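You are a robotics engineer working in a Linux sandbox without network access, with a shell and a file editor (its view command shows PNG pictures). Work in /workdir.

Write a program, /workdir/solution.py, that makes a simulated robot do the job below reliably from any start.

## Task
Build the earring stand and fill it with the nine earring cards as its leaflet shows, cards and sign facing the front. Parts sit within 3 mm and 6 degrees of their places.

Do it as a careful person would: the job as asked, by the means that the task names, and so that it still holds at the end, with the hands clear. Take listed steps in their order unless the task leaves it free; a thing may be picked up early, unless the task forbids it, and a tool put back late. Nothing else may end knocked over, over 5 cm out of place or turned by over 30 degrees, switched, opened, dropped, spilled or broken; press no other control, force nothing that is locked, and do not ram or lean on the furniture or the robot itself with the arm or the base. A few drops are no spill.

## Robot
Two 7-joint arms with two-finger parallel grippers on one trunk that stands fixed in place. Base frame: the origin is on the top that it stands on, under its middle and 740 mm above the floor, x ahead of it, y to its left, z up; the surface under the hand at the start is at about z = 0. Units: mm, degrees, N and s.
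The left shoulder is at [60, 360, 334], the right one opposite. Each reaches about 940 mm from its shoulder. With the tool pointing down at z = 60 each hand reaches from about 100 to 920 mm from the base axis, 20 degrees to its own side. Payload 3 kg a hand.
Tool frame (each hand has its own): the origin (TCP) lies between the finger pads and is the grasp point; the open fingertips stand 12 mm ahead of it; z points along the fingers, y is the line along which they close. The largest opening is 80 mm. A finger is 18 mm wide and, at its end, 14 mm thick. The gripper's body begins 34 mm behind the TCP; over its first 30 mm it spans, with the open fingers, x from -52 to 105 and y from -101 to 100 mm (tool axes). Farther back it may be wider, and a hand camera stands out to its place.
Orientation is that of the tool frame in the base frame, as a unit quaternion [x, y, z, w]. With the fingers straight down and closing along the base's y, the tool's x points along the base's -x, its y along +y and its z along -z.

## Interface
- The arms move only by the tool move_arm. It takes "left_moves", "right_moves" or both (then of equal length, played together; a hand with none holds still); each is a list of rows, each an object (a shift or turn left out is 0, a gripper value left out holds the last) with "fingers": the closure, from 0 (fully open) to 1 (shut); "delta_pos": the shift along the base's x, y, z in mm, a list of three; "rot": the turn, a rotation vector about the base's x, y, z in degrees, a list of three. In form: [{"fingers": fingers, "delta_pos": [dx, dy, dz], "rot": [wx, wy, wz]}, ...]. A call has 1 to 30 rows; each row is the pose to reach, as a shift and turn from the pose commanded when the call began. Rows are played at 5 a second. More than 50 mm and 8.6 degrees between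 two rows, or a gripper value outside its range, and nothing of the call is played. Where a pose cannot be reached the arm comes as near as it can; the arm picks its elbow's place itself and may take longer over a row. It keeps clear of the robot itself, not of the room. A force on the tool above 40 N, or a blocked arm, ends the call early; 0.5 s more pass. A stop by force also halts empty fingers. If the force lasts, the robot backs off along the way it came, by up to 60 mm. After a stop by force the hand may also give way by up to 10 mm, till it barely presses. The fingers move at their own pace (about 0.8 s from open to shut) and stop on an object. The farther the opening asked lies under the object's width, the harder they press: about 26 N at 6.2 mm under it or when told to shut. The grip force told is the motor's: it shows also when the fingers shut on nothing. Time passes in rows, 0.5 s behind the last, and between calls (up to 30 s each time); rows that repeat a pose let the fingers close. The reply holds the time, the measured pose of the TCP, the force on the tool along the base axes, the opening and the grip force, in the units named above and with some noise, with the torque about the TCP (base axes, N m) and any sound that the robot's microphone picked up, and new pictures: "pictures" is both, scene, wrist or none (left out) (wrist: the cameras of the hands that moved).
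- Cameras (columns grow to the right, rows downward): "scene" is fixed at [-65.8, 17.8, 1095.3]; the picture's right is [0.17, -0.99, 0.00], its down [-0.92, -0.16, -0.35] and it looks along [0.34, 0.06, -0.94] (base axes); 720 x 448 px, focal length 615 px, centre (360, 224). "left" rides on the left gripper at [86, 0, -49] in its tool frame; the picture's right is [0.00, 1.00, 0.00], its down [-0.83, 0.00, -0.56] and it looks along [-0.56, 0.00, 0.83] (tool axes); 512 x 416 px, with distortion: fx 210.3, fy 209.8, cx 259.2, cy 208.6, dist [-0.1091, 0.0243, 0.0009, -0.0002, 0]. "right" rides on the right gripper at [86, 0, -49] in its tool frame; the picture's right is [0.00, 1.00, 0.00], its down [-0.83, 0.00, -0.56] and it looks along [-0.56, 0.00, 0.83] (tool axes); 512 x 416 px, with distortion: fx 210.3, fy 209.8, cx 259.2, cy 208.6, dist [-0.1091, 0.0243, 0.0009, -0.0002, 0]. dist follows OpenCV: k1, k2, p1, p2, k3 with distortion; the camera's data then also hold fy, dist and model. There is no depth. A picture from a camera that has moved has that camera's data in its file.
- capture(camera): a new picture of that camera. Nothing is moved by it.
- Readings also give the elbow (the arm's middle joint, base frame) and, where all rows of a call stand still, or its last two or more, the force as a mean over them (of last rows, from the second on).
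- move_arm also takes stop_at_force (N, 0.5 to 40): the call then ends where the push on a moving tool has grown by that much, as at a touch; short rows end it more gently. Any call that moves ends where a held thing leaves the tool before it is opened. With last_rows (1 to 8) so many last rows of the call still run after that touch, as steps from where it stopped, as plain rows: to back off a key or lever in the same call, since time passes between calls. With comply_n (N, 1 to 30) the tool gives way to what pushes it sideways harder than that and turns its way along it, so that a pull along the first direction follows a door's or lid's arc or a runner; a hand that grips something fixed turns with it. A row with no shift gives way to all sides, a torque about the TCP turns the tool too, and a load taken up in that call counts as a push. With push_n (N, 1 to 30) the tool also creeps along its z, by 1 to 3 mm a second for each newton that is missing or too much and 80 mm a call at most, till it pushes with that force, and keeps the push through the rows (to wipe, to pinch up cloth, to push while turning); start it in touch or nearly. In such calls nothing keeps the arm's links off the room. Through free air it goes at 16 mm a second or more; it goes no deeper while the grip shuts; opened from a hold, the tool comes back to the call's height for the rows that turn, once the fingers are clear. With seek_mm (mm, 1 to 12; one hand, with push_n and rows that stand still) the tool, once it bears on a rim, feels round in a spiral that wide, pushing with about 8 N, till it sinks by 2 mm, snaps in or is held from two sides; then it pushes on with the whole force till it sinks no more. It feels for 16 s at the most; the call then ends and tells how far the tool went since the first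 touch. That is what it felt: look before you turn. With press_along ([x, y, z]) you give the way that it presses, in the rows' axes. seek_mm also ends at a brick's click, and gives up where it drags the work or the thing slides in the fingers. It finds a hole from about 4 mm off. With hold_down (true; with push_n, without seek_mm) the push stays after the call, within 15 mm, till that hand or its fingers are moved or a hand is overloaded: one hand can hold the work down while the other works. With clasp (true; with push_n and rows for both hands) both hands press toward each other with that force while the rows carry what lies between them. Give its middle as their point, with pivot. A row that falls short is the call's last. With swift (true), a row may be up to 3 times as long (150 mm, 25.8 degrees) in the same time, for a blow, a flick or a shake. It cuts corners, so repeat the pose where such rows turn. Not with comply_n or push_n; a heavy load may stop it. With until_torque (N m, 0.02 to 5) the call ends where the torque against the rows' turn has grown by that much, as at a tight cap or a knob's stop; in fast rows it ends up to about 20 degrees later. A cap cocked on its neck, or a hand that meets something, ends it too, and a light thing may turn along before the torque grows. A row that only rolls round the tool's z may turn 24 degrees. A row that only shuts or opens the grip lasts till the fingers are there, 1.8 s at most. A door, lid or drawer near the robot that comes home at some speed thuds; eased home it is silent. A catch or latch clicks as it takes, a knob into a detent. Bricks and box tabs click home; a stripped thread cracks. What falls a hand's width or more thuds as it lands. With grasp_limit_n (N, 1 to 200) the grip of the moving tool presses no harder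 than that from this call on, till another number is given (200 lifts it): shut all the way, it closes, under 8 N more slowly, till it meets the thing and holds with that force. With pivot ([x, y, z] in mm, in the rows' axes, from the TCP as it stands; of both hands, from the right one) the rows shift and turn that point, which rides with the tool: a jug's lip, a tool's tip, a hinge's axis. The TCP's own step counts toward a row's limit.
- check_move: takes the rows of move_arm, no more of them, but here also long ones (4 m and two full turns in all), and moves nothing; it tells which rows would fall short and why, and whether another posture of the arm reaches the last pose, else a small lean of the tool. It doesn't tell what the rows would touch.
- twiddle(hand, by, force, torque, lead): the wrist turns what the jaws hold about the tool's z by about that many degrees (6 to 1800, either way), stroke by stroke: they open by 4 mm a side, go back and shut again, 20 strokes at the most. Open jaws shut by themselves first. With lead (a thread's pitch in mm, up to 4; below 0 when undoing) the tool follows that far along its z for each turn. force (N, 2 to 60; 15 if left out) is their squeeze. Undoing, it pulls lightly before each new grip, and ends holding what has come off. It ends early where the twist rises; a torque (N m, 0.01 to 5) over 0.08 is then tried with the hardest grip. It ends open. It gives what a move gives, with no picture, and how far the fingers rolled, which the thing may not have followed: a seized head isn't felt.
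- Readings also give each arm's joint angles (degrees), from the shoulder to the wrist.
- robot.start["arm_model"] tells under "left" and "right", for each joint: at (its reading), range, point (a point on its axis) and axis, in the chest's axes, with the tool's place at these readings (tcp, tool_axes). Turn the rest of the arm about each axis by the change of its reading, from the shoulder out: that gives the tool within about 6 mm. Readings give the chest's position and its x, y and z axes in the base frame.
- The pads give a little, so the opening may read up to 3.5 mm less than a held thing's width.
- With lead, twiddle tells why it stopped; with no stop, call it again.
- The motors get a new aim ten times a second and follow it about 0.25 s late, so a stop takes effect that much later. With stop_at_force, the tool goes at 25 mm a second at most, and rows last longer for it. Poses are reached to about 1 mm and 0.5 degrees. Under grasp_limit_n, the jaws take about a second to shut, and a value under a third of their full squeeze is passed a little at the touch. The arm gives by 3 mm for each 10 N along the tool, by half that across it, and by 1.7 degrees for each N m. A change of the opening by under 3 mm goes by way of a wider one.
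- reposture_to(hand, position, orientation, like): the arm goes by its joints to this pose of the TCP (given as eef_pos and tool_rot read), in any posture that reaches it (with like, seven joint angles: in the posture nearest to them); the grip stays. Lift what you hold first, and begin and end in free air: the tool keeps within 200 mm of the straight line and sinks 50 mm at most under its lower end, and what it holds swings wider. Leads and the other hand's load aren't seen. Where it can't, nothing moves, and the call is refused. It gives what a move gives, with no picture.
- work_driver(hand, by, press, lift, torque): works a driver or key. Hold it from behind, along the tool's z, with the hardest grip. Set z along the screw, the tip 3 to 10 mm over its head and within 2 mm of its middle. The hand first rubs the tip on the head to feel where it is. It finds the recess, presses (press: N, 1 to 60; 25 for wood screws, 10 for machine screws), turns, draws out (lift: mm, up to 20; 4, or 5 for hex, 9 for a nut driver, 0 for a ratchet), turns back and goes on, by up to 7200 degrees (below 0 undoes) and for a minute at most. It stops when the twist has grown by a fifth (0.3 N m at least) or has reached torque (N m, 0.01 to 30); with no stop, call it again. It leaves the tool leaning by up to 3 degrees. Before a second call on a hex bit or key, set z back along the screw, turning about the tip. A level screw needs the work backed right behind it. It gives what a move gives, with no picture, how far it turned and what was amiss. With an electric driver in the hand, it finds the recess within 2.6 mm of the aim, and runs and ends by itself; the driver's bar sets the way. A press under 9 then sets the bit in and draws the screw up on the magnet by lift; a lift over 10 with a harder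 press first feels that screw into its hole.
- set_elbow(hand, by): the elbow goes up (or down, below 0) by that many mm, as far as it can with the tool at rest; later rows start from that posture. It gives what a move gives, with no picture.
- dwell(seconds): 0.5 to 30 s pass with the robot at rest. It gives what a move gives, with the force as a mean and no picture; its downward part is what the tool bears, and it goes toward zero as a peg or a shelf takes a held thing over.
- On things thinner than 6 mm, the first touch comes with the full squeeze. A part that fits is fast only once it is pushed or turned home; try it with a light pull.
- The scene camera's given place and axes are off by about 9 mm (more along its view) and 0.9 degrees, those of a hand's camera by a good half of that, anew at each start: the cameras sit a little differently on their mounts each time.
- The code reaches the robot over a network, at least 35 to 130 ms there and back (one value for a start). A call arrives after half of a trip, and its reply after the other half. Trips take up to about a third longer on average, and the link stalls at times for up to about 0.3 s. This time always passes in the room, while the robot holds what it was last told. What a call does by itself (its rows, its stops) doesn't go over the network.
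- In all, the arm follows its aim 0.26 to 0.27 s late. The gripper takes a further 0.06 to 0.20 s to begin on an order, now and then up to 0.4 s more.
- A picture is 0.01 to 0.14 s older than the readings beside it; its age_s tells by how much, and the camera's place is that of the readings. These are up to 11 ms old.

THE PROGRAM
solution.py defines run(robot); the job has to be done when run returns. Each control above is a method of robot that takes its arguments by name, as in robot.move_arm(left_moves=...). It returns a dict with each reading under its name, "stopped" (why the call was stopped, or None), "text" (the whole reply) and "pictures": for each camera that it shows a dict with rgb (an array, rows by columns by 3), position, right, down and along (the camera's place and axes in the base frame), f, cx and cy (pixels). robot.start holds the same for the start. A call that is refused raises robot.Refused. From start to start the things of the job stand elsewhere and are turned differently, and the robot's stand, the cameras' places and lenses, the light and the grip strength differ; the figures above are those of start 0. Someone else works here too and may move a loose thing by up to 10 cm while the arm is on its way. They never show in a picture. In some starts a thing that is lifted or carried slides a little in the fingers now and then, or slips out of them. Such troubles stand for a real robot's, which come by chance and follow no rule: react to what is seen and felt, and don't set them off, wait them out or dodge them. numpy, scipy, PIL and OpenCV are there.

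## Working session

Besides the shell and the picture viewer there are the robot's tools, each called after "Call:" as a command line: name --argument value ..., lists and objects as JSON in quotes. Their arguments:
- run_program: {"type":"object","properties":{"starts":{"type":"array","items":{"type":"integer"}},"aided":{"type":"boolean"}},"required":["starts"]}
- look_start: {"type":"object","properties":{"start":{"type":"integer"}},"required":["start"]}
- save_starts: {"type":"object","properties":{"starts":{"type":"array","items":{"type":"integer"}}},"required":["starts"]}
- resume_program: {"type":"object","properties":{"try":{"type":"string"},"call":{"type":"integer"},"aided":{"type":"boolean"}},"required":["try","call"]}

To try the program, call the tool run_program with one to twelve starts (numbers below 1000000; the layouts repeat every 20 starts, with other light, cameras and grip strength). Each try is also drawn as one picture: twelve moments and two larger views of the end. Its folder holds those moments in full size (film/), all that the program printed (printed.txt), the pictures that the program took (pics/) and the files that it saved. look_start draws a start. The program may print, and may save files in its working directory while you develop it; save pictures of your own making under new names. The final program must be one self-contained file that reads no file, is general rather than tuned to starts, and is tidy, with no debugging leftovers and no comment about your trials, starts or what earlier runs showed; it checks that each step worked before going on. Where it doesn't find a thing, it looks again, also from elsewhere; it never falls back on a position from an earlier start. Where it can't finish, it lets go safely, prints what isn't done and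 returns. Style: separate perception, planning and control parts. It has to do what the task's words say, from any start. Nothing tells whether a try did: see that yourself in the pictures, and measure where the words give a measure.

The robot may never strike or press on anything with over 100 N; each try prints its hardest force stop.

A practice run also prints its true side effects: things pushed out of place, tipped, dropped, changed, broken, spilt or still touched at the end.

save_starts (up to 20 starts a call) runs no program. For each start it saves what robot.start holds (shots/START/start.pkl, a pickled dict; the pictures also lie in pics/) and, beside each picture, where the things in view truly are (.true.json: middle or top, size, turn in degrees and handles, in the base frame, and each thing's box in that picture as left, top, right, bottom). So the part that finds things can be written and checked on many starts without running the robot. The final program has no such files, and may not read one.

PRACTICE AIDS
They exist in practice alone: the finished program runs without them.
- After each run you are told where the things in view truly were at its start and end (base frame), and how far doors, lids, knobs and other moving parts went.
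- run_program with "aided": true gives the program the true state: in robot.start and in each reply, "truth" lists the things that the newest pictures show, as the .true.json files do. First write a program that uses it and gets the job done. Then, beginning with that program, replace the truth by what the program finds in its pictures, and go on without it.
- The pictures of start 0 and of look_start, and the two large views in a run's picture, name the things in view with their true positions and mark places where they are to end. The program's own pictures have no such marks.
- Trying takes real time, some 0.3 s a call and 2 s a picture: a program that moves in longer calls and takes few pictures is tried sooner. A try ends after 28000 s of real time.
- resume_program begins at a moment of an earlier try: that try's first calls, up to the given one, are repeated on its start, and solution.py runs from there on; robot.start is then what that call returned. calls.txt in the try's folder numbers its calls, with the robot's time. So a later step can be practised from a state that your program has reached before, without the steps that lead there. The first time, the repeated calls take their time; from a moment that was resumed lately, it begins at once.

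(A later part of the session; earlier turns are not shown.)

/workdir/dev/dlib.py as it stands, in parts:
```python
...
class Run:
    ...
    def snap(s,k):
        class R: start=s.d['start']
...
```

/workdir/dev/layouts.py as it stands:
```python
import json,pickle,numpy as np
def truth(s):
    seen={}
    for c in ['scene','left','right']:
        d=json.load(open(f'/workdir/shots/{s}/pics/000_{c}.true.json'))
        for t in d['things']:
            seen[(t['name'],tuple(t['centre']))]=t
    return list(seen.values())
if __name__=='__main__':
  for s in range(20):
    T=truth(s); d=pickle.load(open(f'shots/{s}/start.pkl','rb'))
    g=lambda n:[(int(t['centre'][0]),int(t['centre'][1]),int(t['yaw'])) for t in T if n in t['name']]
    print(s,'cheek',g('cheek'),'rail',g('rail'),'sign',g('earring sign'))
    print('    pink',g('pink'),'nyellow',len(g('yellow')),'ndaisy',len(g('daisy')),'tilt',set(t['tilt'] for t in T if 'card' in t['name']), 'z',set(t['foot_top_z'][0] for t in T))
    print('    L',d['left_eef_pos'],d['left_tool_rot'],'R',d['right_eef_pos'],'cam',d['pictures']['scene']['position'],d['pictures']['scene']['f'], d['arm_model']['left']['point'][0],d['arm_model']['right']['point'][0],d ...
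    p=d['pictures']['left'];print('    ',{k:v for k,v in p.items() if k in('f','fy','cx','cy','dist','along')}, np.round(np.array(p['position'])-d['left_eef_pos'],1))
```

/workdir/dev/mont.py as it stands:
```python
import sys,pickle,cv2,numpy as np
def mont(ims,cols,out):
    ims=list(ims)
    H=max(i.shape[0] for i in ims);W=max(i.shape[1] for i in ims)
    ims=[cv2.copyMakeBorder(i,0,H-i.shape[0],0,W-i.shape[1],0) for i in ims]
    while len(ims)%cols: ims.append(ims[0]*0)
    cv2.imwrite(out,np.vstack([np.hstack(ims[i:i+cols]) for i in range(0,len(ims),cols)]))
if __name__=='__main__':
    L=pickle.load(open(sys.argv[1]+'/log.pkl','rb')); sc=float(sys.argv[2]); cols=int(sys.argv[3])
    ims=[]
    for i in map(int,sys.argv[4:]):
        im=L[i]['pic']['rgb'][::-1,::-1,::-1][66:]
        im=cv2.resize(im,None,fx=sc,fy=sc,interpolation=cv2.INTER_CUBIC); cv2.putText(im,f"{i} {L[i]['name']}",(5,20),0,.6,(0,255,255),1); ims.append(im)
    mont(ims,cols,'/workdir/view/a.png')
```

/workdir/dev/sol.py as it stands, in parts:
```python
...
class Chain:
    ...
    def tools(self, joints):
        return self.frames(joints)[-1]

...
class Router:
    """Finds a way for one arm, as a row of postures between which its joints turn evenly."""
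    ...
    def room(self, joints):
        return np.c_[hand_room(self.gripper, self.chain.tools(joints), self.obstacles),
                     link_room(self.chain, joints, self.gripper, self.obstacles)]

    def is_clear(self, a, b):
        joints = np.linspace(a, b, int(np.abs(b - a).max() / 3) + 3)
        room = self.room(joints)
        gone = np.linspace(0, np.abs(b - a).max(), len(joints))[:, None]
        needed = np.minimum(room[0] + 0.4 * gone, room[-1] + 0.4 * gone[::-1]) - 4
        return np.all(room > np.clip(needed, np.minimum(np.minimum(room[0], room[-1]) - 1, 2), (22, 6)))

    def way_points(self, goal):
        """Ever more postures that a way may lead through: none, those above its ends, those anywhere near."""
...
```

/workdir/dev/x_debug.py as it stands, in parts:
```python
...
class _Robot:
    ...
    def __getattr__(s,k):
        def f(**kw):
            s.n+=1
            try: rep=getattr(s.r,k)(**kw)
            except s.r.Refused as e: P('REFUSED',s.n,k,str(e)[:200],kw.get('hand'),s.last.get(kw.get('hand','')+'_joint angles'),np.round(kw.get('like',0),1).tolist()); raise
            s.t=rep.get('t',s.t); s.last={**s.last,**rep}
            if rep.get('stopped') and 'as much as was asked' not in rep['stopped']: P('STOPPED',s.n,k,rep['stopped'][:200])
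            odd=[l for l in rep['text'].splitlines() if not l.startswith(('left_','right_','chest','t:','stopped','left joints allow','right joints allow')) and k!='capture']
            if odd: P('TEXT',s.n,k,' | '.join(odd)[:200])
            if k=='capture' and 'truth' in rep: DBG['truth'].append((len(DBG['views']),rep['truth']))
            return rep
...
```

```bash
cd /workdir; tail -4 runs/015_start3/dbg.txt; sed -n '/^==/,$p' runs/015_start7/dbg.txt | grep -E '^==|TOUCH|circle|TROUBLE|STOP|NO|REF|SIGN|TEXT|agree 0.[0-6]' | cut -c1-170
```

```text
 grip True 17.5 F [0.5, -0.1, -0.5]
 NOROUTE [55. 55. 20. 76. -21. 53. -117.] [36.0, 1.0, 16.0, 164.0, -1.0, 15.0, -37.0] snap 3
TROUBLE in deliver there is no way to the place of the bottom rail snap 4
END cpu 20 s, 27 views, 125 calls, t 220
== left cheek call 74 t 120.5 snap 0
 NOROUTE [-38. -40. -1. 122. -1. 98. -29.] [42.0, 9.0, -4.0, 155.0, 121.0, 54.0, -21.0] snap 1
 NOROUTE [-38. -40. -1. 122. -1. 98. -29.] [59.0, 3.0, -11.0, 158.0, 138.0, 44.0, -113.0] snap 2
 glide 97 l TOUCH togo [-0.36 0.07 -2.05] off [0.36 -0.07 0. ] [0.07 -0.12 0.02] F [0.3, -0.7, 0.5] w 5.7
== right cheek call 102 t 169.0 snap 3
== bottom rail call 127 t 208.5 snap 4
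 NOROUTE [-38. -40. -1. 122. -1. 98. -29.] [-17.0, -79.0, 108.0, 106.0, 12.0, 89.0, -153.0] snap 5
 NOROUTE [-38. -40. -1. 122. -1. 98. -29.] [-142.0, 83.0, -60.0, 163.0, -145.0, -18.0, -189.0] snap 6
 NOROUTE [-38. -40. -1. 122. -1. 98. -29.] [61.0, 2.0, 71.0, 166.0, -61.0, 81.0, 73.0] snap 7
 NOROUTE [-38. -40. -1. 122. -1. 98. -29.] [147.0, 48.0, -42.0, 99.0, -22.0, 95.0, -129.0] snap 8
 NOROUTE [-38. -40. -1. 122. -1. 98. -29.] [146.0, 71.0, -49.0, 79.0, -13.0, 108.0, -95.0] snap 9
 NOVIEW left snap 10
 glide 149 r TOUCH togo [-0.03 -1.03 -2.06] off [0.03 1.03 -0. ] [-0.07 -0.2 -0.07] F [0.9, 0.5, 1.2] w 17.6
== middle rail call 154 t 256.5 snap 11
 fit72 rail [39, 38] [0.23 0.02 -0.7 -0.15 0.13 0.06] agree 0.62 doubt 0.49
 glide 175 r TOUCH togo [-0.05 -0.91 -2.23] off [0.05 0.91 -0. ] [-0.13 0.06 -0.18] F [-0.3, -0.2, 1.5] w 17.5
== top rail call 180 t 299.5 snap 12
STOPPED 190 move_arm stopped in row 12 (right hand): the force on the tool passed its limit at 40 N (the readings are from after the stop); the commanded pose is now the 
TEXT 190 move_arm stops so far: 1, the hardest at 40 N
TROUBLE in fetch the right hand did not get through snap 13
TEXT 191 reposture_to stops so far: 1, the hardest at 40 N
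TEXT 192 move_arm stops so far: 1, the hardest at 40 N
TEXT 194 move_arm stops so far: 1, the hardest at 40 N
TEXT 195 move_arm stops so far: 1, the hardest at 40 N
TEXT 196 move_arm stops so far: 1, the hardest at 40 N
TEXT 197 move_arm stops so far: 1, the hardest at 40 N
TEXT 198 move_arm stops so far: 1, the hardest at 40 N
TEXT 199 reposture_to stops so far: 1, the hardest at 40 N
TEXT 200 reposture_to stops so far: 1, the hardest at 40 N
TEXT 201 reposture_to stops so far: 1, the hardest at 40 N
TEXT 202 reposture_to stops so far: 1, the hardest at 40 N
TEXT 203 reposture_to stops so far: 1, the hardest at 40 N
TEXT 204 reposture_to stops so far: 1, the hardest at 40 N
TEXT 205 reposture_to stops so far: 1, the hardest at 40 N
REFUSED 206 reposture_to it found no way there; nothing moved left [18.9, -46.8, -57.3, 147.2, 97.1, 36.7, -67.8] [-90.5, 62.0, 52.0, 163.9, -122.9, -20.2, 99.0]
TEXT 207 reposture_to stops so far: 1, the hardest at 40 N
TEXT 208 dwell stops so far: 1, the hardest at 40 N
TEXT 211 move_arm stops so far: 1, the hardest at 40 N
TEXT 212 move_arm stops so far: 1, the hardest at 40 N
 glide 212 r TOUCH togo [-0.2 0.18 -2.26] off [0.2 -0.18 0. ] [-0.18 -0.08 -0.06] F [-1.1, -0.5, 0.3] w 17.4
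TEXT 213 move_arm stops so far: 1, the hardest at 40 N
TEXT 214 move_arm stops so far: 1, the hardest at 40 N
TEXT 215 move_arm stops so far: 1, the hardest at 40 N
== left card on the top rail call 217 t 361.2 snap 14
TEXT 218 reposture_to stops so far: 1, the hardest at 40 N
TEXT 219 move_arm stops so far: 1, the hardest at 40 N
TEXT 220 reposture_to stops so far: 1, the hardest at 40 N
TEXT 221 reposture_to stops so far: 1, the hardest at 40 N
TEXT 222 move_arm stops so far: 1, the hardest at 40 N
TEXT 224 move_arm stops so far: 1, the hardest at 40 N
TEXT 225 move_arm stops so far: 1, the hardest at 40 N
TEXT 226 move_arm stops so far: 1, the hardest at 40 N
TEXT 227 move_arm stops so far: 1, the hardest at 40 N
TEXT 228 move_arm stops so far: 1, the hardest at 40 N
TEXT 229 reposture_to stops so far: 1, the hardest at 40 N
TEXT 230 reposture_to stops so far: 1, the hardest at 40 N
TEXT 231 reposture_to stops so far: 1, the hardest at 40 N
TEXT 232 reposture_to stops so far: 1, the hardest at 40 N
TEXT 233 reposture_to stops so far: 1, the hardest at 40 N
TEXT 234 reposture_to stops so far: 1, the hardest at 40 N
TEXT 235 dwell stops so far: 1, the hardest at 40 N
TEXT 238 move_arm stops so far: 1, the hardest at 40 N
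TEXT 239 move_arm stops so far: 1, the hardest at 40 N
 glide 239 r TOUCH togo [0.06 -0.43 -1.87] off [-0.16 0.43 0.01] [-0.05 -0.33 -0.24] F [0.5, -0.1, 1.2] w 1.3
TEXT 240 move_arm stops so far: 1, the hardest at 40 N
TEXT 241 move_arm stops so far: 1, the hardest at 40 N
TEXT 242 move_arm stops so far: 1, the hardest at 40 N
== middle card on the top rail call 244 t 406.1 snap 15
TEXT 245 reposture_to stops so far: 1, the hardest at 40 N
TEXT 246 reposture_to stops so far: 1, the hardest at 40 N
TEXT 247 reposture_to stops so far: 1, the hardest at 40 N
TEXT 248 reposture_to stops so far: 1, the hardest at 40 N
TEXT 249 move_arm stops so far: 1, the hardest at 40 N
TEXT 250 reposture_to stops so far: 1, the hardest at 40 N
TEXT 251 reposture_to stops so far: 1, the hardest at 40 N
TEXT 252 move_arm stops so far: 1, the hardest at 40 N
TEXT 254 move_arm stops so far: 1, the hardest at 40 N
TEXT 255 move_arm stops so far: 1, the hardest at 40 N
TEXT 256 move_arm stops so far: 1, the hardest at 40 N
TEXT 257 move_arm stops so far: 1, the hardest at 40 N
TEXT 258 move_arm stops so far: 1, the hardest at 40 N
TEXT 259 reposture_to stops so far: 1, the hardest at 40 N
TEXT 260 reposture_to stops so far: 1, the hardest at 40 N
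TEXT 261 reposture_to stops so far: 1, the hardest at 40 N
TEXT 262 reposture_to stops so far: 1, the hardest at 40 N
TEXT 263 dwell stops so far: 1, the hardest at 40 N
TEXT 266 move_arm stops so far: 1, the hardest at 40 N
TEXT 267 move_arm stops so far: 1, the hardest at 40 N
 glide 267 r TOUCH togo [0.09 0.01 -2.11] off [-0.2 -0.01 0.01] [-0.14 -0.04 -0.23] F [0.1, 0.3, 0.4] w 1.3
TEXT 268 move_arm stops so far: 1, the hardest at 40 N
TEXT 269 move_arm stops so far: 1, the hardest at 40 N
TEXT 270 move_arm stops so far: 1, the hardest at 40 N
== right card on the top rail call 272 t 453.0 snap 16
TEXT 273 reposture_to stops so far: 1, the hardest at 40 N
TEXT 274 reposture_to stops so far: 1, the hardest at 40 N
TEXT 275 move_arm stops so far: 1, the hardest at 40 N
TEXT 276 reposture_to stops so far: 1, the hardest at 40 N
REFUSED 277 reposture_to it found no way there; nothing moved right [57.8, 29.9, 14.3, 96.9, -8.9, 54.3, -0.4] [57.6, 36.1, 14.1, 98.4, -11.3, 46.9, 1.0]
TEXT 278 reposture_to stops so far: 1, the hardest at 40 N
TEXT 279 move_arm stops so far: 1, the hardest at 40 N
TEXT 281 move_arm stops so far: 1, the hardest at 40 N
TEXT 282 move_arm stops so far: 1, the hardest at 40 N
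TEXT 283 move_arm stops so far: 1, the hardest at 40 N
TEXT 284 move_arm stops so far: 1, the hardest at 40 N
TEXT 285 move_arm stops so far: 1, the hardest at 40 N
TEXT 286 reposture_to stops so far: 1, the hardest at 40 N
TEXT 287 reposture_to stops so far: 1, the hardest at 40 N
 NOROUTE [-38. -40. -1. 122. -1. 98. -29.] [20.0, -2.0, 48.0, 168.0, -144.0, 60.0, -7.0] snap 17
TEXT 288 reposture_to stops so far: 1, the hardest at 40 N
TEXT 289 reposture_to stops so far: 1, the hardest at 40 N
TEXT 290 reposture_to stops so far: 1, the hardest at 40 N
TEXT 291 dwell stops so far: 1, the hardest at 40 N
TEXT 294 move_arm stops so far: 1, the hardest at 40 N
TEXT 295 move_arm stops so far: 1, the hardest at 40 N
 glide 295 r TOUCH togo [-0.26 0.27 -2.21] off [0.16 -0.27 -0.01] [-0.11 0.22 0.21] F [0.1, 0.0, 0.9] w 1.2
TEXT 296 move_arm stops so far: 1, the hardest at 40 N
TEXT 297 move_arm stops so far: 1, the hardest at 40 N
TEXT 298 move_arm stops so far: 1, the hardest at 40 N
== left card on the middle rail call 300 t 498.8 snap 18
TEXT 301 reposture_to stops so far: 1, the hardest at 40 N
TEXT 302 reposture_to stops so far: 1, the hardest at 40 N
TEXT 303 move_arm stops so far: 1, the hardest at 40 N
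TEXT 304 reposture_to stops so far: 1, the hardest at 40 N
TEXT 305 reposture_to stops so far: 1, the hardest at 40 N
TEXT 306 move_arm stops so far: 1, the hardest at 40 N
TEXT 308 move_arm stops so far: 1, the hardest at 40 N
TEXT 309 move_arm stops so far: 1, the hardest at 40 N
TEXT 310 move_arm stops so far: 1, the hardest at 40 N
TEXT 311 move_arm stops so far: 1, the hardest at 40 N
TEXT 312 move_arm stops so far: 1, the hardest at 40 N
TEXT 313 reposture_to stops so far: 1, the hardest at 40 N
TEXT 314 reposture_to stops so far: 1, the hardest at 40 N
 NOROUTE [-38. -40. -1. 122. -1. 98. -29.] [-32.0, 80.0, 47.0, 167.0, 145.0, 90.0, -71.0] snap 19
 NOROUTE [-38. -40. -1. 122. -1. 98. -29.] [-48.0, 80.0, 52.0, 169.0, 151.0, 73.0, -117.0] snap 20
 NOROUTE [-38. -40. -1. 122. -1. 98. -29.] [55.0, -7.0, 12.0, 167.0, -154.0, 47.0, -89.0] snap 21
 NOROUTE [-38. -40. -1. 122. -1. 98. -29.] [78.0, -25.0, -21.0, 165.0, -145.0, 18.0, -163.0] snap 22
TEXT 315 reposture_to stops so far: 1, the hardest at 40 N
TEXT 316 reposture_to stops so far: 1, the hardest at 40 N
TEXT 317 reposture_to stops so far: 1, the hardest at 40 N
TEXT 318 reposture_to stops so far: 1, the hardest at 40 N
TEXT 319 dwell stops so far: 1, the hardest at 40 N
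TEXT 322 move_arm stops so far: 1, the hardest at 40 N
TEXT 323 move_arm stops so far: 1, the hardest at 40 N
 glide 323 l TOUCH togo [-0.99 0.48 -1.77] off [0.56 -0.48 -0.13] [-0.01 -0.23 0.14] F [0.0, 0.1, 0.2] w 1.2
TEXT 324 move_arm stops so far: 1, the hardest at 40 N
TEXT 325 move_arm stops so far: 1, the hardest at 40 N
TEXT 326 dwell stops so far: 1, the hardest at 40 N
== middle card on the middle rail call 328 t 549.2 snap 23
TEXT 329 reposture_to stops so far: 1, the hardest at 40 N
TEXT 330 reposture_to stops so far: 1, the hardest at 40 N
TEXT 331 move_arm stops so far: 1, the hardest at 40 N
TEXT 332 reposture_to stops so far: 1, the hardest at 40 N
TEXT 333 reposture_to stops so far: 1, the hardest at 40 N
TEXT 334 move_arm stops so far: 1, the hardest at 40 N
TEXT 336 move_arm stops so far: 1, the hardest at 40 N
TEXT 337 move_arm stops so far: 1, the hardest at 40 N
TEXT 338 move_arm stops so far: 1, the hardest at 40 N
TEXT 339 move_arm stops so far: 1, the hardest at 40 N
TEXT 340 move_arm stops so far: 1, the hardest at 40 N
TEXT 341 reposture_to stops so far: 1, the hardest at 40 N
TEXT 342 reposture_to stops so far: 1, the hardest at 40 N
TEXT 343 reposture_to stops so far: 1, the hardest at 40 N
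TEXT 344 reposture_to stops so far: 1, the hardest at 40 N
TEXT 345 reposture_to stops so far: 1, the hardest at 40 N
TEXT 346 dwell stops so far: 1, the hardest at 40 N
TEXT 349 move_arm stops so far: 1, the hardest at 40 N
TEXT 350 move_arm stops so far: 1, the hardest at 40 N
 glide 350 l TOUCH togo [-0.5 -0.23 -2.21] off [0.01 0.23 -0. ] [0.13 -0.06 0.13] F [-0.2, 0.2, 1.4] w 1.2
TEXT 351 move_arm stops so far: 1, the hardest at 40 N
TEXT 352 move_arm stops so far: 1, the hardest at 40 N
TEXT 353 dwell stops so far: 1, the hardest at 40 N
== right card on the middle rail call 355 t 594.9 snap 24
TEXT 356 reposture_to stops so far: 1, the hardest at 40 N
TEXT 357 reposture_to stops so far: 1, the hardest at 40 N
TEXT 358 reposture_to stops so far: 1, the hardest at 40 N
TEXT 359 move_arm stops so far: 1, the hardest at 40 N
TEXT 360 reposture_to stops so far: 1, the hardest at 40 N
TEXT 361 reposture_to stops so far: 1, the hardest at 40 N
TEXT 362 reposture_to stops so far: 1, the hardest at 40 N
TEXT 363 move_arm stops so far: 1, the hardest at 40 N
TEXT 365 move_arm stops so far: 1, the hardest at 40 N
TEXT 366 move_arm stops so far: 1, the hardest at 40 N
TEXT 367 move_arm stops so far: 1, the hardest at 40 N
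TEXT 368 move_arm stops so far: 1, the hardest at 40 N
TEXT 369 move_arm stops so far: 1, the hardest at 40 N
TEXT 370 reposture_to stops so far: 1, the hardest at 40 N
TEXT 371 reposture_to stops so far: 1, the hardest at 40 N
TEXT 372 reposture_to stops so far: 1, the hardest at 40 N
TEXT 373 reposture_to stops so far: 1, the hardest at 40 N
TEXT 374 dwell stops so far: 1, the hardest at 40 N
TEXT 377 move_arm stops so far: 1, the hardest at 40 N
TEXT 378 move_arm stops so far: 1, the hardest at 40 N
 glide 378 r TOUCH togo [-0.25 -0.33 -2.54] off [-0.3 0.33 0.07] [0.08 -0.02 0.13] F [-0.4, 0.2, -0.3] w 1.2
TEXT 379 move_arm stops so far: 1, the hardest at 40 N
TEXT 380 move_arm stops so far: 1, the hardest at 40 N
TEXT 381 dwell stops so far: 1, the hardest at 40 N
TEXT 383 move_arm stops so far: 1, the hardest at 40 N
== left card on the bottom rail call 384 t 644.1 snap 25
TEXT 385 reposture_to stops so far: 1, the hardest at 40 N
TEXT 386 reposture_to stops so far: 1, the hardest at 40 N
TEXT 387 reposture_to stops so far: 1, the hardest at 40 N
TEXT 388 move_arm stops so far: 1, the hardest at 40 N
TEXT 389 reposture_to stops so far: 1, the hardest at 40 N
TEXT 390 reposture_to stops so far: 1, the hardest at 40 N
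TEXT 391 move_arm stops so far: 1, the hardest at 40 N
TEXT 393 move_arm stops so far: 1, the hardest at 40 N
TEXT 394 move_arm stops so far: 1, the hardest at 40 N
TEXT 395 move_arm stops so far: 1, the hardest at 40 N
TEXT 396 move_arm stops so far: 1, the hardest at 40 N
TEXT 397 move_arm stops so far: 1, the hardest at 40 N
TEXT 398 reposture_to stops so far: 1, the hardest at 40 N
TEXT 399 reposture_to stops so far: 1, the hardest at 40 N
 NOROUTE [-38. -40. -1. 122. -1. 98. -29.] [-93.0, 73.0, 72.0, 165.0, 130.0, -5.0, -137.0] snap 26
TEXT 400 reposture_to stops so far: 1, the hardest at 40 N
TEXT 401 reposture_to stops so far: 1, the hardest at 40 N
TEXT 402 reposture_to stops so far: 1, the hardest at 40 N
TEXT 403 reposture_to stops so far: 1, the hardest at 40 N
TEXT 404 dwell stops so far: 1, the hardest at 40 N
TEXT 407 move_arm stops so far: 1, the hardest at 40 N
TEXT 408 move_arm stops so far: 1, the hardest at 40 N
 glide 408 r TOUCH togo [0.05 -0.33 -2.73] off [0.28 0.33 0.03] [0.07 0.17 -0.07] F [-0.4, -0.8, 1.4] w 1.2
TEXT 409 move_arm stops so far: 1, the hardest at 40 N
TEXT 410 move_arm stops so far: 1, the hardest at 40 N
TEXT 411 dwell stops so far: 1, the hardest at 40 N
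== middle card on the bottom rail call 413 t 702.3 snap 27
TEXT 414 reposture_to stops so far: 1, the hardest at 40 N
TEXT 415 reposture_to stops so far: 1, the hardest at 40 N
TEXT 416 reposture_to stops so far: 1, the hardest at 40 N
TEXT 417 reposture_to stops so far: 1, the hardest at 40 N
TEXT 418 move_arm stops so far: 1, the hardest at 40 N
TEXT 419 reposture_to stops so far: 1, the hardest at 40 N
TEXT 420 reposture_to stops so far: 1, the hardest at 40 N
TEXT 421 move_arm stops so far: 1, the hardest at 40 N
TEXT 423 move_arm stops so far: 1, the hardest at 40 N
TEXT 424 move_arm stops so far: 1, the hardest at 40 N
TEXT 425 move_arm stops so far: 1, the hardest at 40 N
TEXT 426 move_arm stops so far: 1, the hardest at 40 N
TEXT 427 move_arm stops so far: 1, the hardest at 40 N
TEXT 428 reposture_to stops so far: 1, the hardest at 40 N
TEXT 429 reposture_to stops so far: 1, the hardest at 40 N
TEXT 430 reposture_to stops so far: 1, the hardest at 40 N
TEXT 431 reposture_to stops so far: 1, the hardest at 40 N
TEXT 432 reposture_to stops so far: 1, the hardest at 40 N
TEXT 433 reposture_to stops so far: 1, the hardest at 40 N
TEXT 434 reposture_to stops so far: 1, the hardest at 40 N
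TEXT 435 reposture_to stops so far: 1, the hardest at 40 N
TEXT 436 dwell stops so far: 1, the hardest at 40 N
TEXT 439 move_arm stops so far: 1, the hardest at 40 N
TEXT 440 move_arm stops so far: 1, the hardest at 40 N
 glide 440 r TOUCH togo [0.05 -0.51 -2.03] off [0.2 0.51 0.02] [0.1 -0.16 -0.06] F [-0.3, -0.3, 1.2] w 1.1
TEXT 441 move_arm stops so far: 1, the hardest at 40 N
TEXT 442 move_arm stops so far: 1, the hardest at 40 N
TEXT 443 dwell stops so far: 1, the hardest at 40 N
== right card on the bottom rail call 445 t 766.1 snap 28
TEXT 446 reposture_to stops so far: 1, the hardest at 40 N
TEXT 447 reposture_to stops so far: 1, the hardest at 40 N
TEXT 448 reposture_to stops so far: 1, the hardest at 40 N
TEXT 449 reposture_to stops so far: 1, the hardest at 40 N
TEXT 450 move_arm stops so far: 1, the hardest at 40 N
TEXT 451 reposture_to stops so far: 1, the hardest at 40 N
TEXT 452 reposture_to stops so far: 1, the hardest at 40 N
TEXT 453 move_arm stops so far: 1, the hardest at 40 N
TEXT 455 move_arm stops so far: 1, the hardest at 40 N
TEXT 456 move_arm stops so far: 1, the hardest at 40 N
TEXT 457 move_arm stops so far: 1, the hardest at 40 N
TEXT 458 move_arm stops so far: 1, the hardest at 40 N
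TEXT 459 move_arm stops so far: 1, the hardest at 40 N
TEXT 460 reposture_to stops so far: 1, the hardest at 40 N
TEXT 461 reposture_to stops so far: 1, the hardest at 40 N
TEXT 462 reposture_to stops so far: 1, the hardest at 40 N
 NOROUTE [-38. -40. -1. 122. -1. 98. -29.] [-32.0, -76.0, 120.0, 102.0, 2.0, 88.0, -99.0] snap 29
 NOROUTE [-38. -40. -1. 122. -1. 98. -29.] [53.0, -31.0, 2.0, 167.0, -144.0, -3.0, -157.0] snap 30
 NOROUTE [-38. -40. -1. 122. -1. 98. -29.] [25.0, -27.0, 50.0, 167.0, 147.0, 18.0, -129.0] snap 31
TEXT 463 reposture_to stops so far: 1, the hardest at 40 N
TEXT 464 reposture_to stops so far: 1, the hardest at 40 N
TEXT 465 reposture_to stops so far: 1, the hardest at 40 N
TEXT 466 dwell stops so far: 1, the hardest at 40 N
TEXT 469 move_arm stops so far: 1, the hardest at 40 N
TEXT 470 move_arm stops so far: 1, the hardest at 40 N
 glide 470 r TOUCH togo [-0.05 -0.07 -2.33] off [0.33 0.07 0.04] [0.07 -0.08 -0.06] F [0.5, 0.5, 0.5] w 1.0
TEXT 471 move_arm stops so far: 1, the hardest at 40 N
TEXT 472 move_arm stops so far: 1, the hardest at 40 N
TEXT 473 dwell stops so far: 1, the hardest at 40 N
== left post call 475 t 824.6 snap 32
TEXT 476 reposture_to stops so far: 1, the hardest at 40 N
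TEXT 477 reposture_to stops so far: 1, the hardest at 40 N
TEXT 478 reposture_to stops so far: 1, the hardest at 40 N
TEXT 479 move_arm stops so far: 1, the hardest at 40 N
TEXT 480 reposture_to stops so far: 1, the hardest at 40 N
TEXT 481 reposture_to stops so far: 1, the hardest at 40 N
TEXT 482 move_arm stops so far: 1, the hardest at 40 N
TEXT 484 move_arm stops so far: 1, the hardest at 40 N
TEXT 485 move_arm stops so far: 1, the hardest at 40 N
TEXT 486 move_arm stops so far: 1, the hardest at 40 N
TEXT 487 move_arm stops so far: 1, the hardest at 40 N
TEXT 488 move_arm stops so far: 1, the hardest at 40 N
TEXT 489 reposture_to stops so far: 1, the hardest at 40 N
TEXT 490 reposture_to stops so far: 1, the hardest at 40 N
TEXT 491 reposture_to stops so far: 1, the hardest at 40 N
TEXT 492 reposture_to stops so far: 1, the hardest at 40 N
TEXT 493 dwell stops so far: 1, the hardest at 40 N
TEXT 496 move_arm stops so far: 1, the hardest at 40 N
TEXT 497 move_arm stops so far: 1, the hardest at 40 N
TEXT 498 move_arm stops so far: 1, the hardest at 40 N
TEXT 499 move_arm stops so far: 1, the hardest at 40 N
TEXT 500 move_arm stops so far: 1, the hardest at 40 N
== right post call 502 t 874.5 snap 33
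TEXT 503 reposture_to stops so far: 1, the hardest at 40 N
TEXT 504 move_arm stops so far: 1, the hardest at 40 N
TEXT 505 reposture_to stops so far: 1, the hardest at 40 N
TEXT 506 move_arm stops so far: 1, the hardest at 40 N
TEXT 508 move_arm stops so far: 1, the hardest at 40 N
TEXT 509 move_arm stops so far: 1, the hardest at 40 N
TEXT 510 move_arm stops so far: 1, the hardest at 40 N
TEXT 511 move_arm stops so far: 1, the hardest at 40 N
TEXT 512 move_arm stops so far: 1, the hardest at 40 N
TEXT 513 reposture_to stops so far: 1, the hardest at 40 N
TEXT 514 reposture_to stops so far: 1, the hardest at 40 N
TEXT 515 reposture_to stops so far: 1, the hardest at 40 N
TEXT 516 dwell stops so far: 1, the hardest at 40 N
TEXT 519 move_arm stops so far: 1, the hardest at 40 N
TEXT 520 move_arm stops so far: 1, the hardest at 40 N
 glide 520 r TOUCH togo [-0.63 0.06 -20.2 ] off [0.63 -0.06 0. ] [-0.07 0.1 0. ] F [0.3, -0.4, 1.8] w 11.2
TEXT 521 move_arm stops so far: 1, the hardest at 40 N
 circle off [0.23 0.14 0.2 ] F [0.7, -1.2, 0.2]
TEXT 522 move_arm stops so far: 1, the hardest at 40 N
 glide 522 r TOUCH togo [-0.23 0.36 -2.4 ] off [0.23 -0.36 0. ] [0.13 -0.01 0. ] F [-0.2, 0.8, 1.1] w 11.2
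TEXT 523 move_arm stops so far: 1, the hardest at 40 N
TEXT 524 move_arm stops so far: 1, the hardest at 40 N
TEXT 525 move_arm stops so far: 1, the hardest at 40 N
== sign call 527 t 920.0 snap 34
TEXT 528 reposture_to stops so far: 1, the hardest at 40 N
TEXT 529 reposture_to stops so far: 1, the hardest at 40 N
TEXT 530 move_arm stops so far: 1, the hardest at 40 N
TEXT 531 reposture_to stops so far: 1, the hardest at 40 N
TEXT 532 reposture_to stops so far: 1, the hardest at 40 N
TEXT 533 move_arm stops so far: 1, the hardest at 40 N
TEXT 535 move_arm stops so far: 1, the hardest at 40 N
TEXT 536 move_arm stops so far: 1, the hardest at 40 N
TEXT 537 move_arm stops so far: 1, the hardest at 40 N
TEXT 538 move_arm stops so far: 1, the hardest at 40 N
TEXT 539 move_arm stops so far: 1, the hardest at 40 N
TEXT 540 reposture_to stops so far: 1, the hardest at 40 N
TEXT 541 reposture_to stops so far: 1, the hardest at 40 N
TEXT 542 reposture_to stops so far: 1, the hardest at 40 N
TEXT 543 reposture_to stops so far: 1, the hardest at 40 N
TEXT 544 dwell stops so far: 1, the hardest at 40 N
 fit138 sign [105, 104] [-0.1 -0.1 -0.09 0.01 0.18 -0.03] agree 0.66 doubt 0.40
TEXT 547 move_arm stops so far: 1, the hardest at 40 N
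TEXT 548 move_arm stops so far: 1, the hardest at 40 N
TEXT 549 move_arm stops so far: 1, the hardest at 40 N
 glide 549 r TOUCH togo [-0.07 -0.28 -14.06] off [0.07 0.28 -0. ] [-0.1 0.16 -0.16] F [-0.5, 0.1, 0.5] w 21.5
SIGNH 198.56354127798411
TEXT 550 move_arm stops so far: 1, the hardest at 40 N
TEXT 551 move_arm stops so far: 1, the hardest at 40 N
TEXT 552 move_arm stops so far: 1, the hardest at 40 N
```

View /workdir/runs/015_start7/film.png

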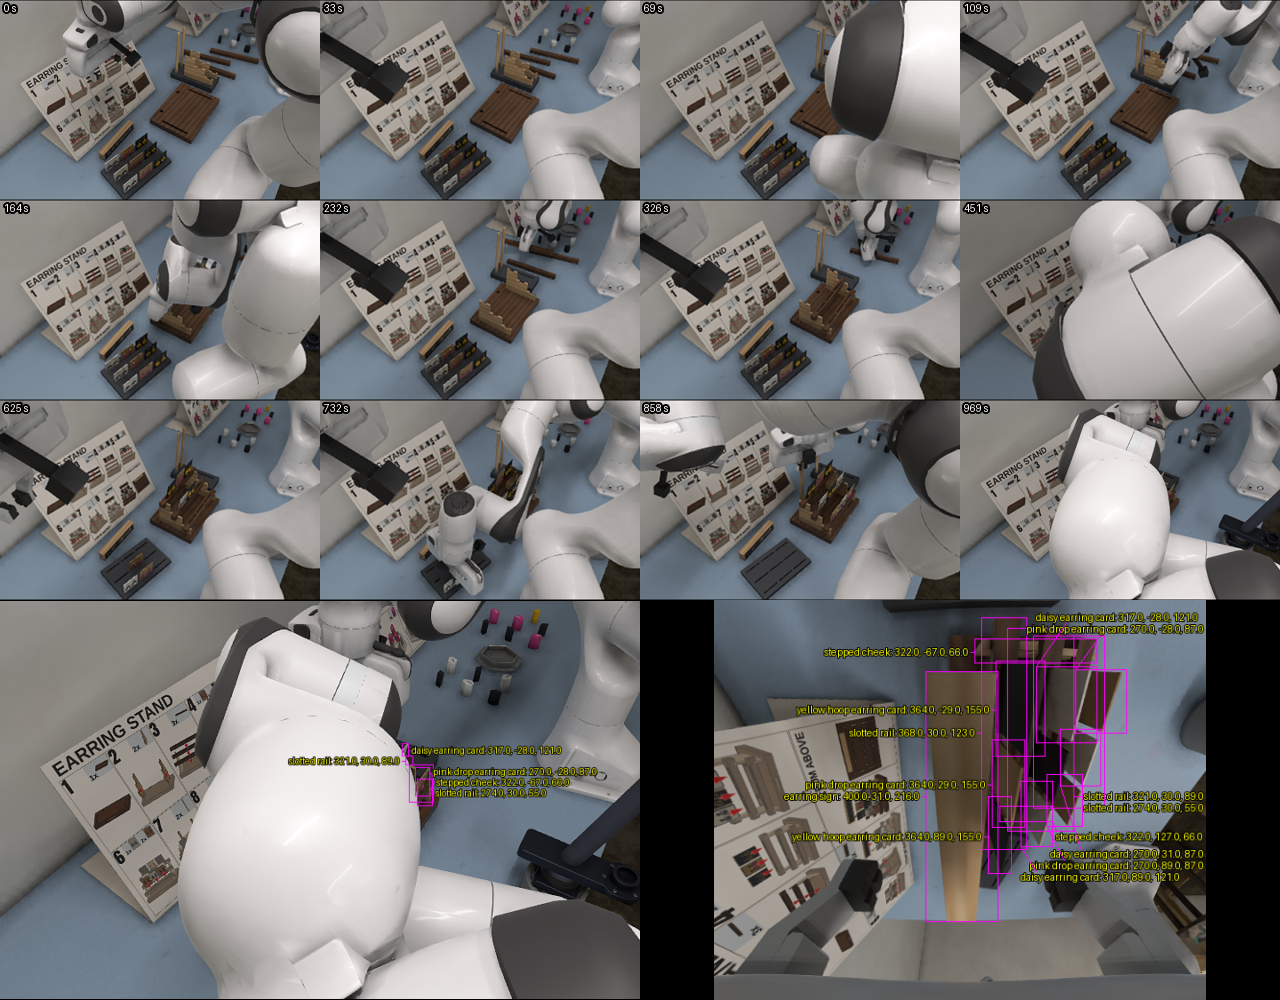

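```bash
cd /workdir; sed -i "s/'left joints allow',/'left joints allow','stops so far',/" dev/x_debug.py; grep -v TEXT runs/015_start7/dbg.txt | sed -n '/^== top rail/,/^== left card/p' | cut -c1-200 | head -12; sed -n '180,194p' runs/015_start7/calls.txt | tr '\n' ';'; dev/py - <<'E'
from dlib import *
r=Run('15_7'); sc,pl,p=r.snap(13); a=sc.arms['right']; print(a.tool,a.joints,a.opening,a.load)
print([ (i,v['call']) for i,v in enumerate(r.d['views']) if 180<v['call']<200])
r=Run('15_3'); sc,pl,p=r.snap(3); a=sc.arms['left']; R=Router(sc,a); g=np.array([36.0, 1.0, 16.0, 164.0, -1.0, 15.0, -37.0])
print(R.room(np.array([a.joints,g])))
W=list(R.way_points(g))[1]
for w in W: print(w.round(),a.chain.tools(w)[0,:3,3],R.room(w),R.is_clear(a.joints,w),R.is_clear(w,g))
E
```

```text
== top rail call 180 t 299.5 snap 12
 plan rail [309.02 -391.52 0. ] right grasp [0. 0. 14.5] [0. -0.42 -0.91] 0.0 cost 2.4 [-3. 14. -3. 163. -13. 27. -3.]
 fit75 rail [42] [0.34 0.42 0. -0. 0. 0.06] agree 0.90 doubt 0.71
STOPPED 190 move_arm stopped in row 12 (right hand): the force on the tool passed its limit at 40 N (the readings are from after the stop); the commanded pose is now the measured one
TROUBLE in fetch the right hand did not get through snap 13
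 plan rail [309.36 -391.09 0. ] right grasp [0. 0. 14.5] [0. -0.42 -0.91] 0.0 cost 2.2 [-3. 14. -3. 163. -13. 27. -3.]
 fit76 rail [43] [0.03 0.15 0. -0. 0. -0.04] agree 0.88 doubt 0.71
 glide 196 r togo [0.29 0.05 -0.5 ] off [-0.29 -0.05 0.5 ] [-0.01 -0.19 -0.2 ] F [0.7, -0.9, -0.6] w 32.2
 grip True 17.4 F [0.1, 0.2, 0.6]
REFUSED 206 reposture_to it found no way there; nothing moved left [18.9, -46.8, -57.3, 147.2, 97.1, 36.7, -67.8] [-90.5, 62.0, 52.0, 163.9, -122.9, -20.2, 99.0]
 fit77 base [45, 44] [-0.1 0.21 -0. 0. -0. -0.05] agree 0.91 doubt 0.51
 fit78 rail [45, 44] [0.2 -0.11 -0.86 -0.02 0.24 0. ] agree 0.83 doubt 0.52
180 299.6 s capture;181 303.2 s reposture_to;182 304.6 s move_arm;183 306.0 s reposture_to;184 308.5 s reposture_to;185 310.2 s reposture_to;186 311.7 s move_arm;187 311.8 s capture;188 313.2 s move_arm;189 314.3 s move_arm;190 317.1 s move_arm;191 319.2 s reposture_to;192 320.8 s move_arm;193 320.8 s capture;194 322.2 s move_arm;[[  -0.89   -0.18   -0.41  308.8 ]
 [  -0.16    0.98   -0.08 -391.6 ]
 [   0.42   -0.     -0.91   14.9 ]
 [   0.      0.      0.      1.  ]] [ -0.9  14.3  -4.4 163.4 -12.4  26.9  -3.5] 32.6 None
[(42, 187), (43, 193)]
[[30.   25.09]
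 [10.92 81.33]]
[  54.   49.   23.   77.  -20.   59. -117.] [ 312.23 -333.26  143.68] [[30.   15.79]] True False
[  54.   42.   23.   74.  -16.   67. -119.] [ 312.23 -333.26  233.68] [[30.   48.67]] True False
[  53.   44.   25.   56.  -18.   83. -123.] [ 352.23 -333.26  333.68] [[30.   56.51]] True False
[ 39. -14.  15. 164.   8.  30. -43.] [277.47  78.92 162.19] [[30.   74.48]] False False
[ 42. -28.  11. 159.   7.  49. -43.] [277.47  78.92 252.19] [[30.   74.48]] False False
[ 37. -31.   9. 146.   5.  65. -47.] [317.47  78.92 352.19] [[ 30.   105.56]] True False
```

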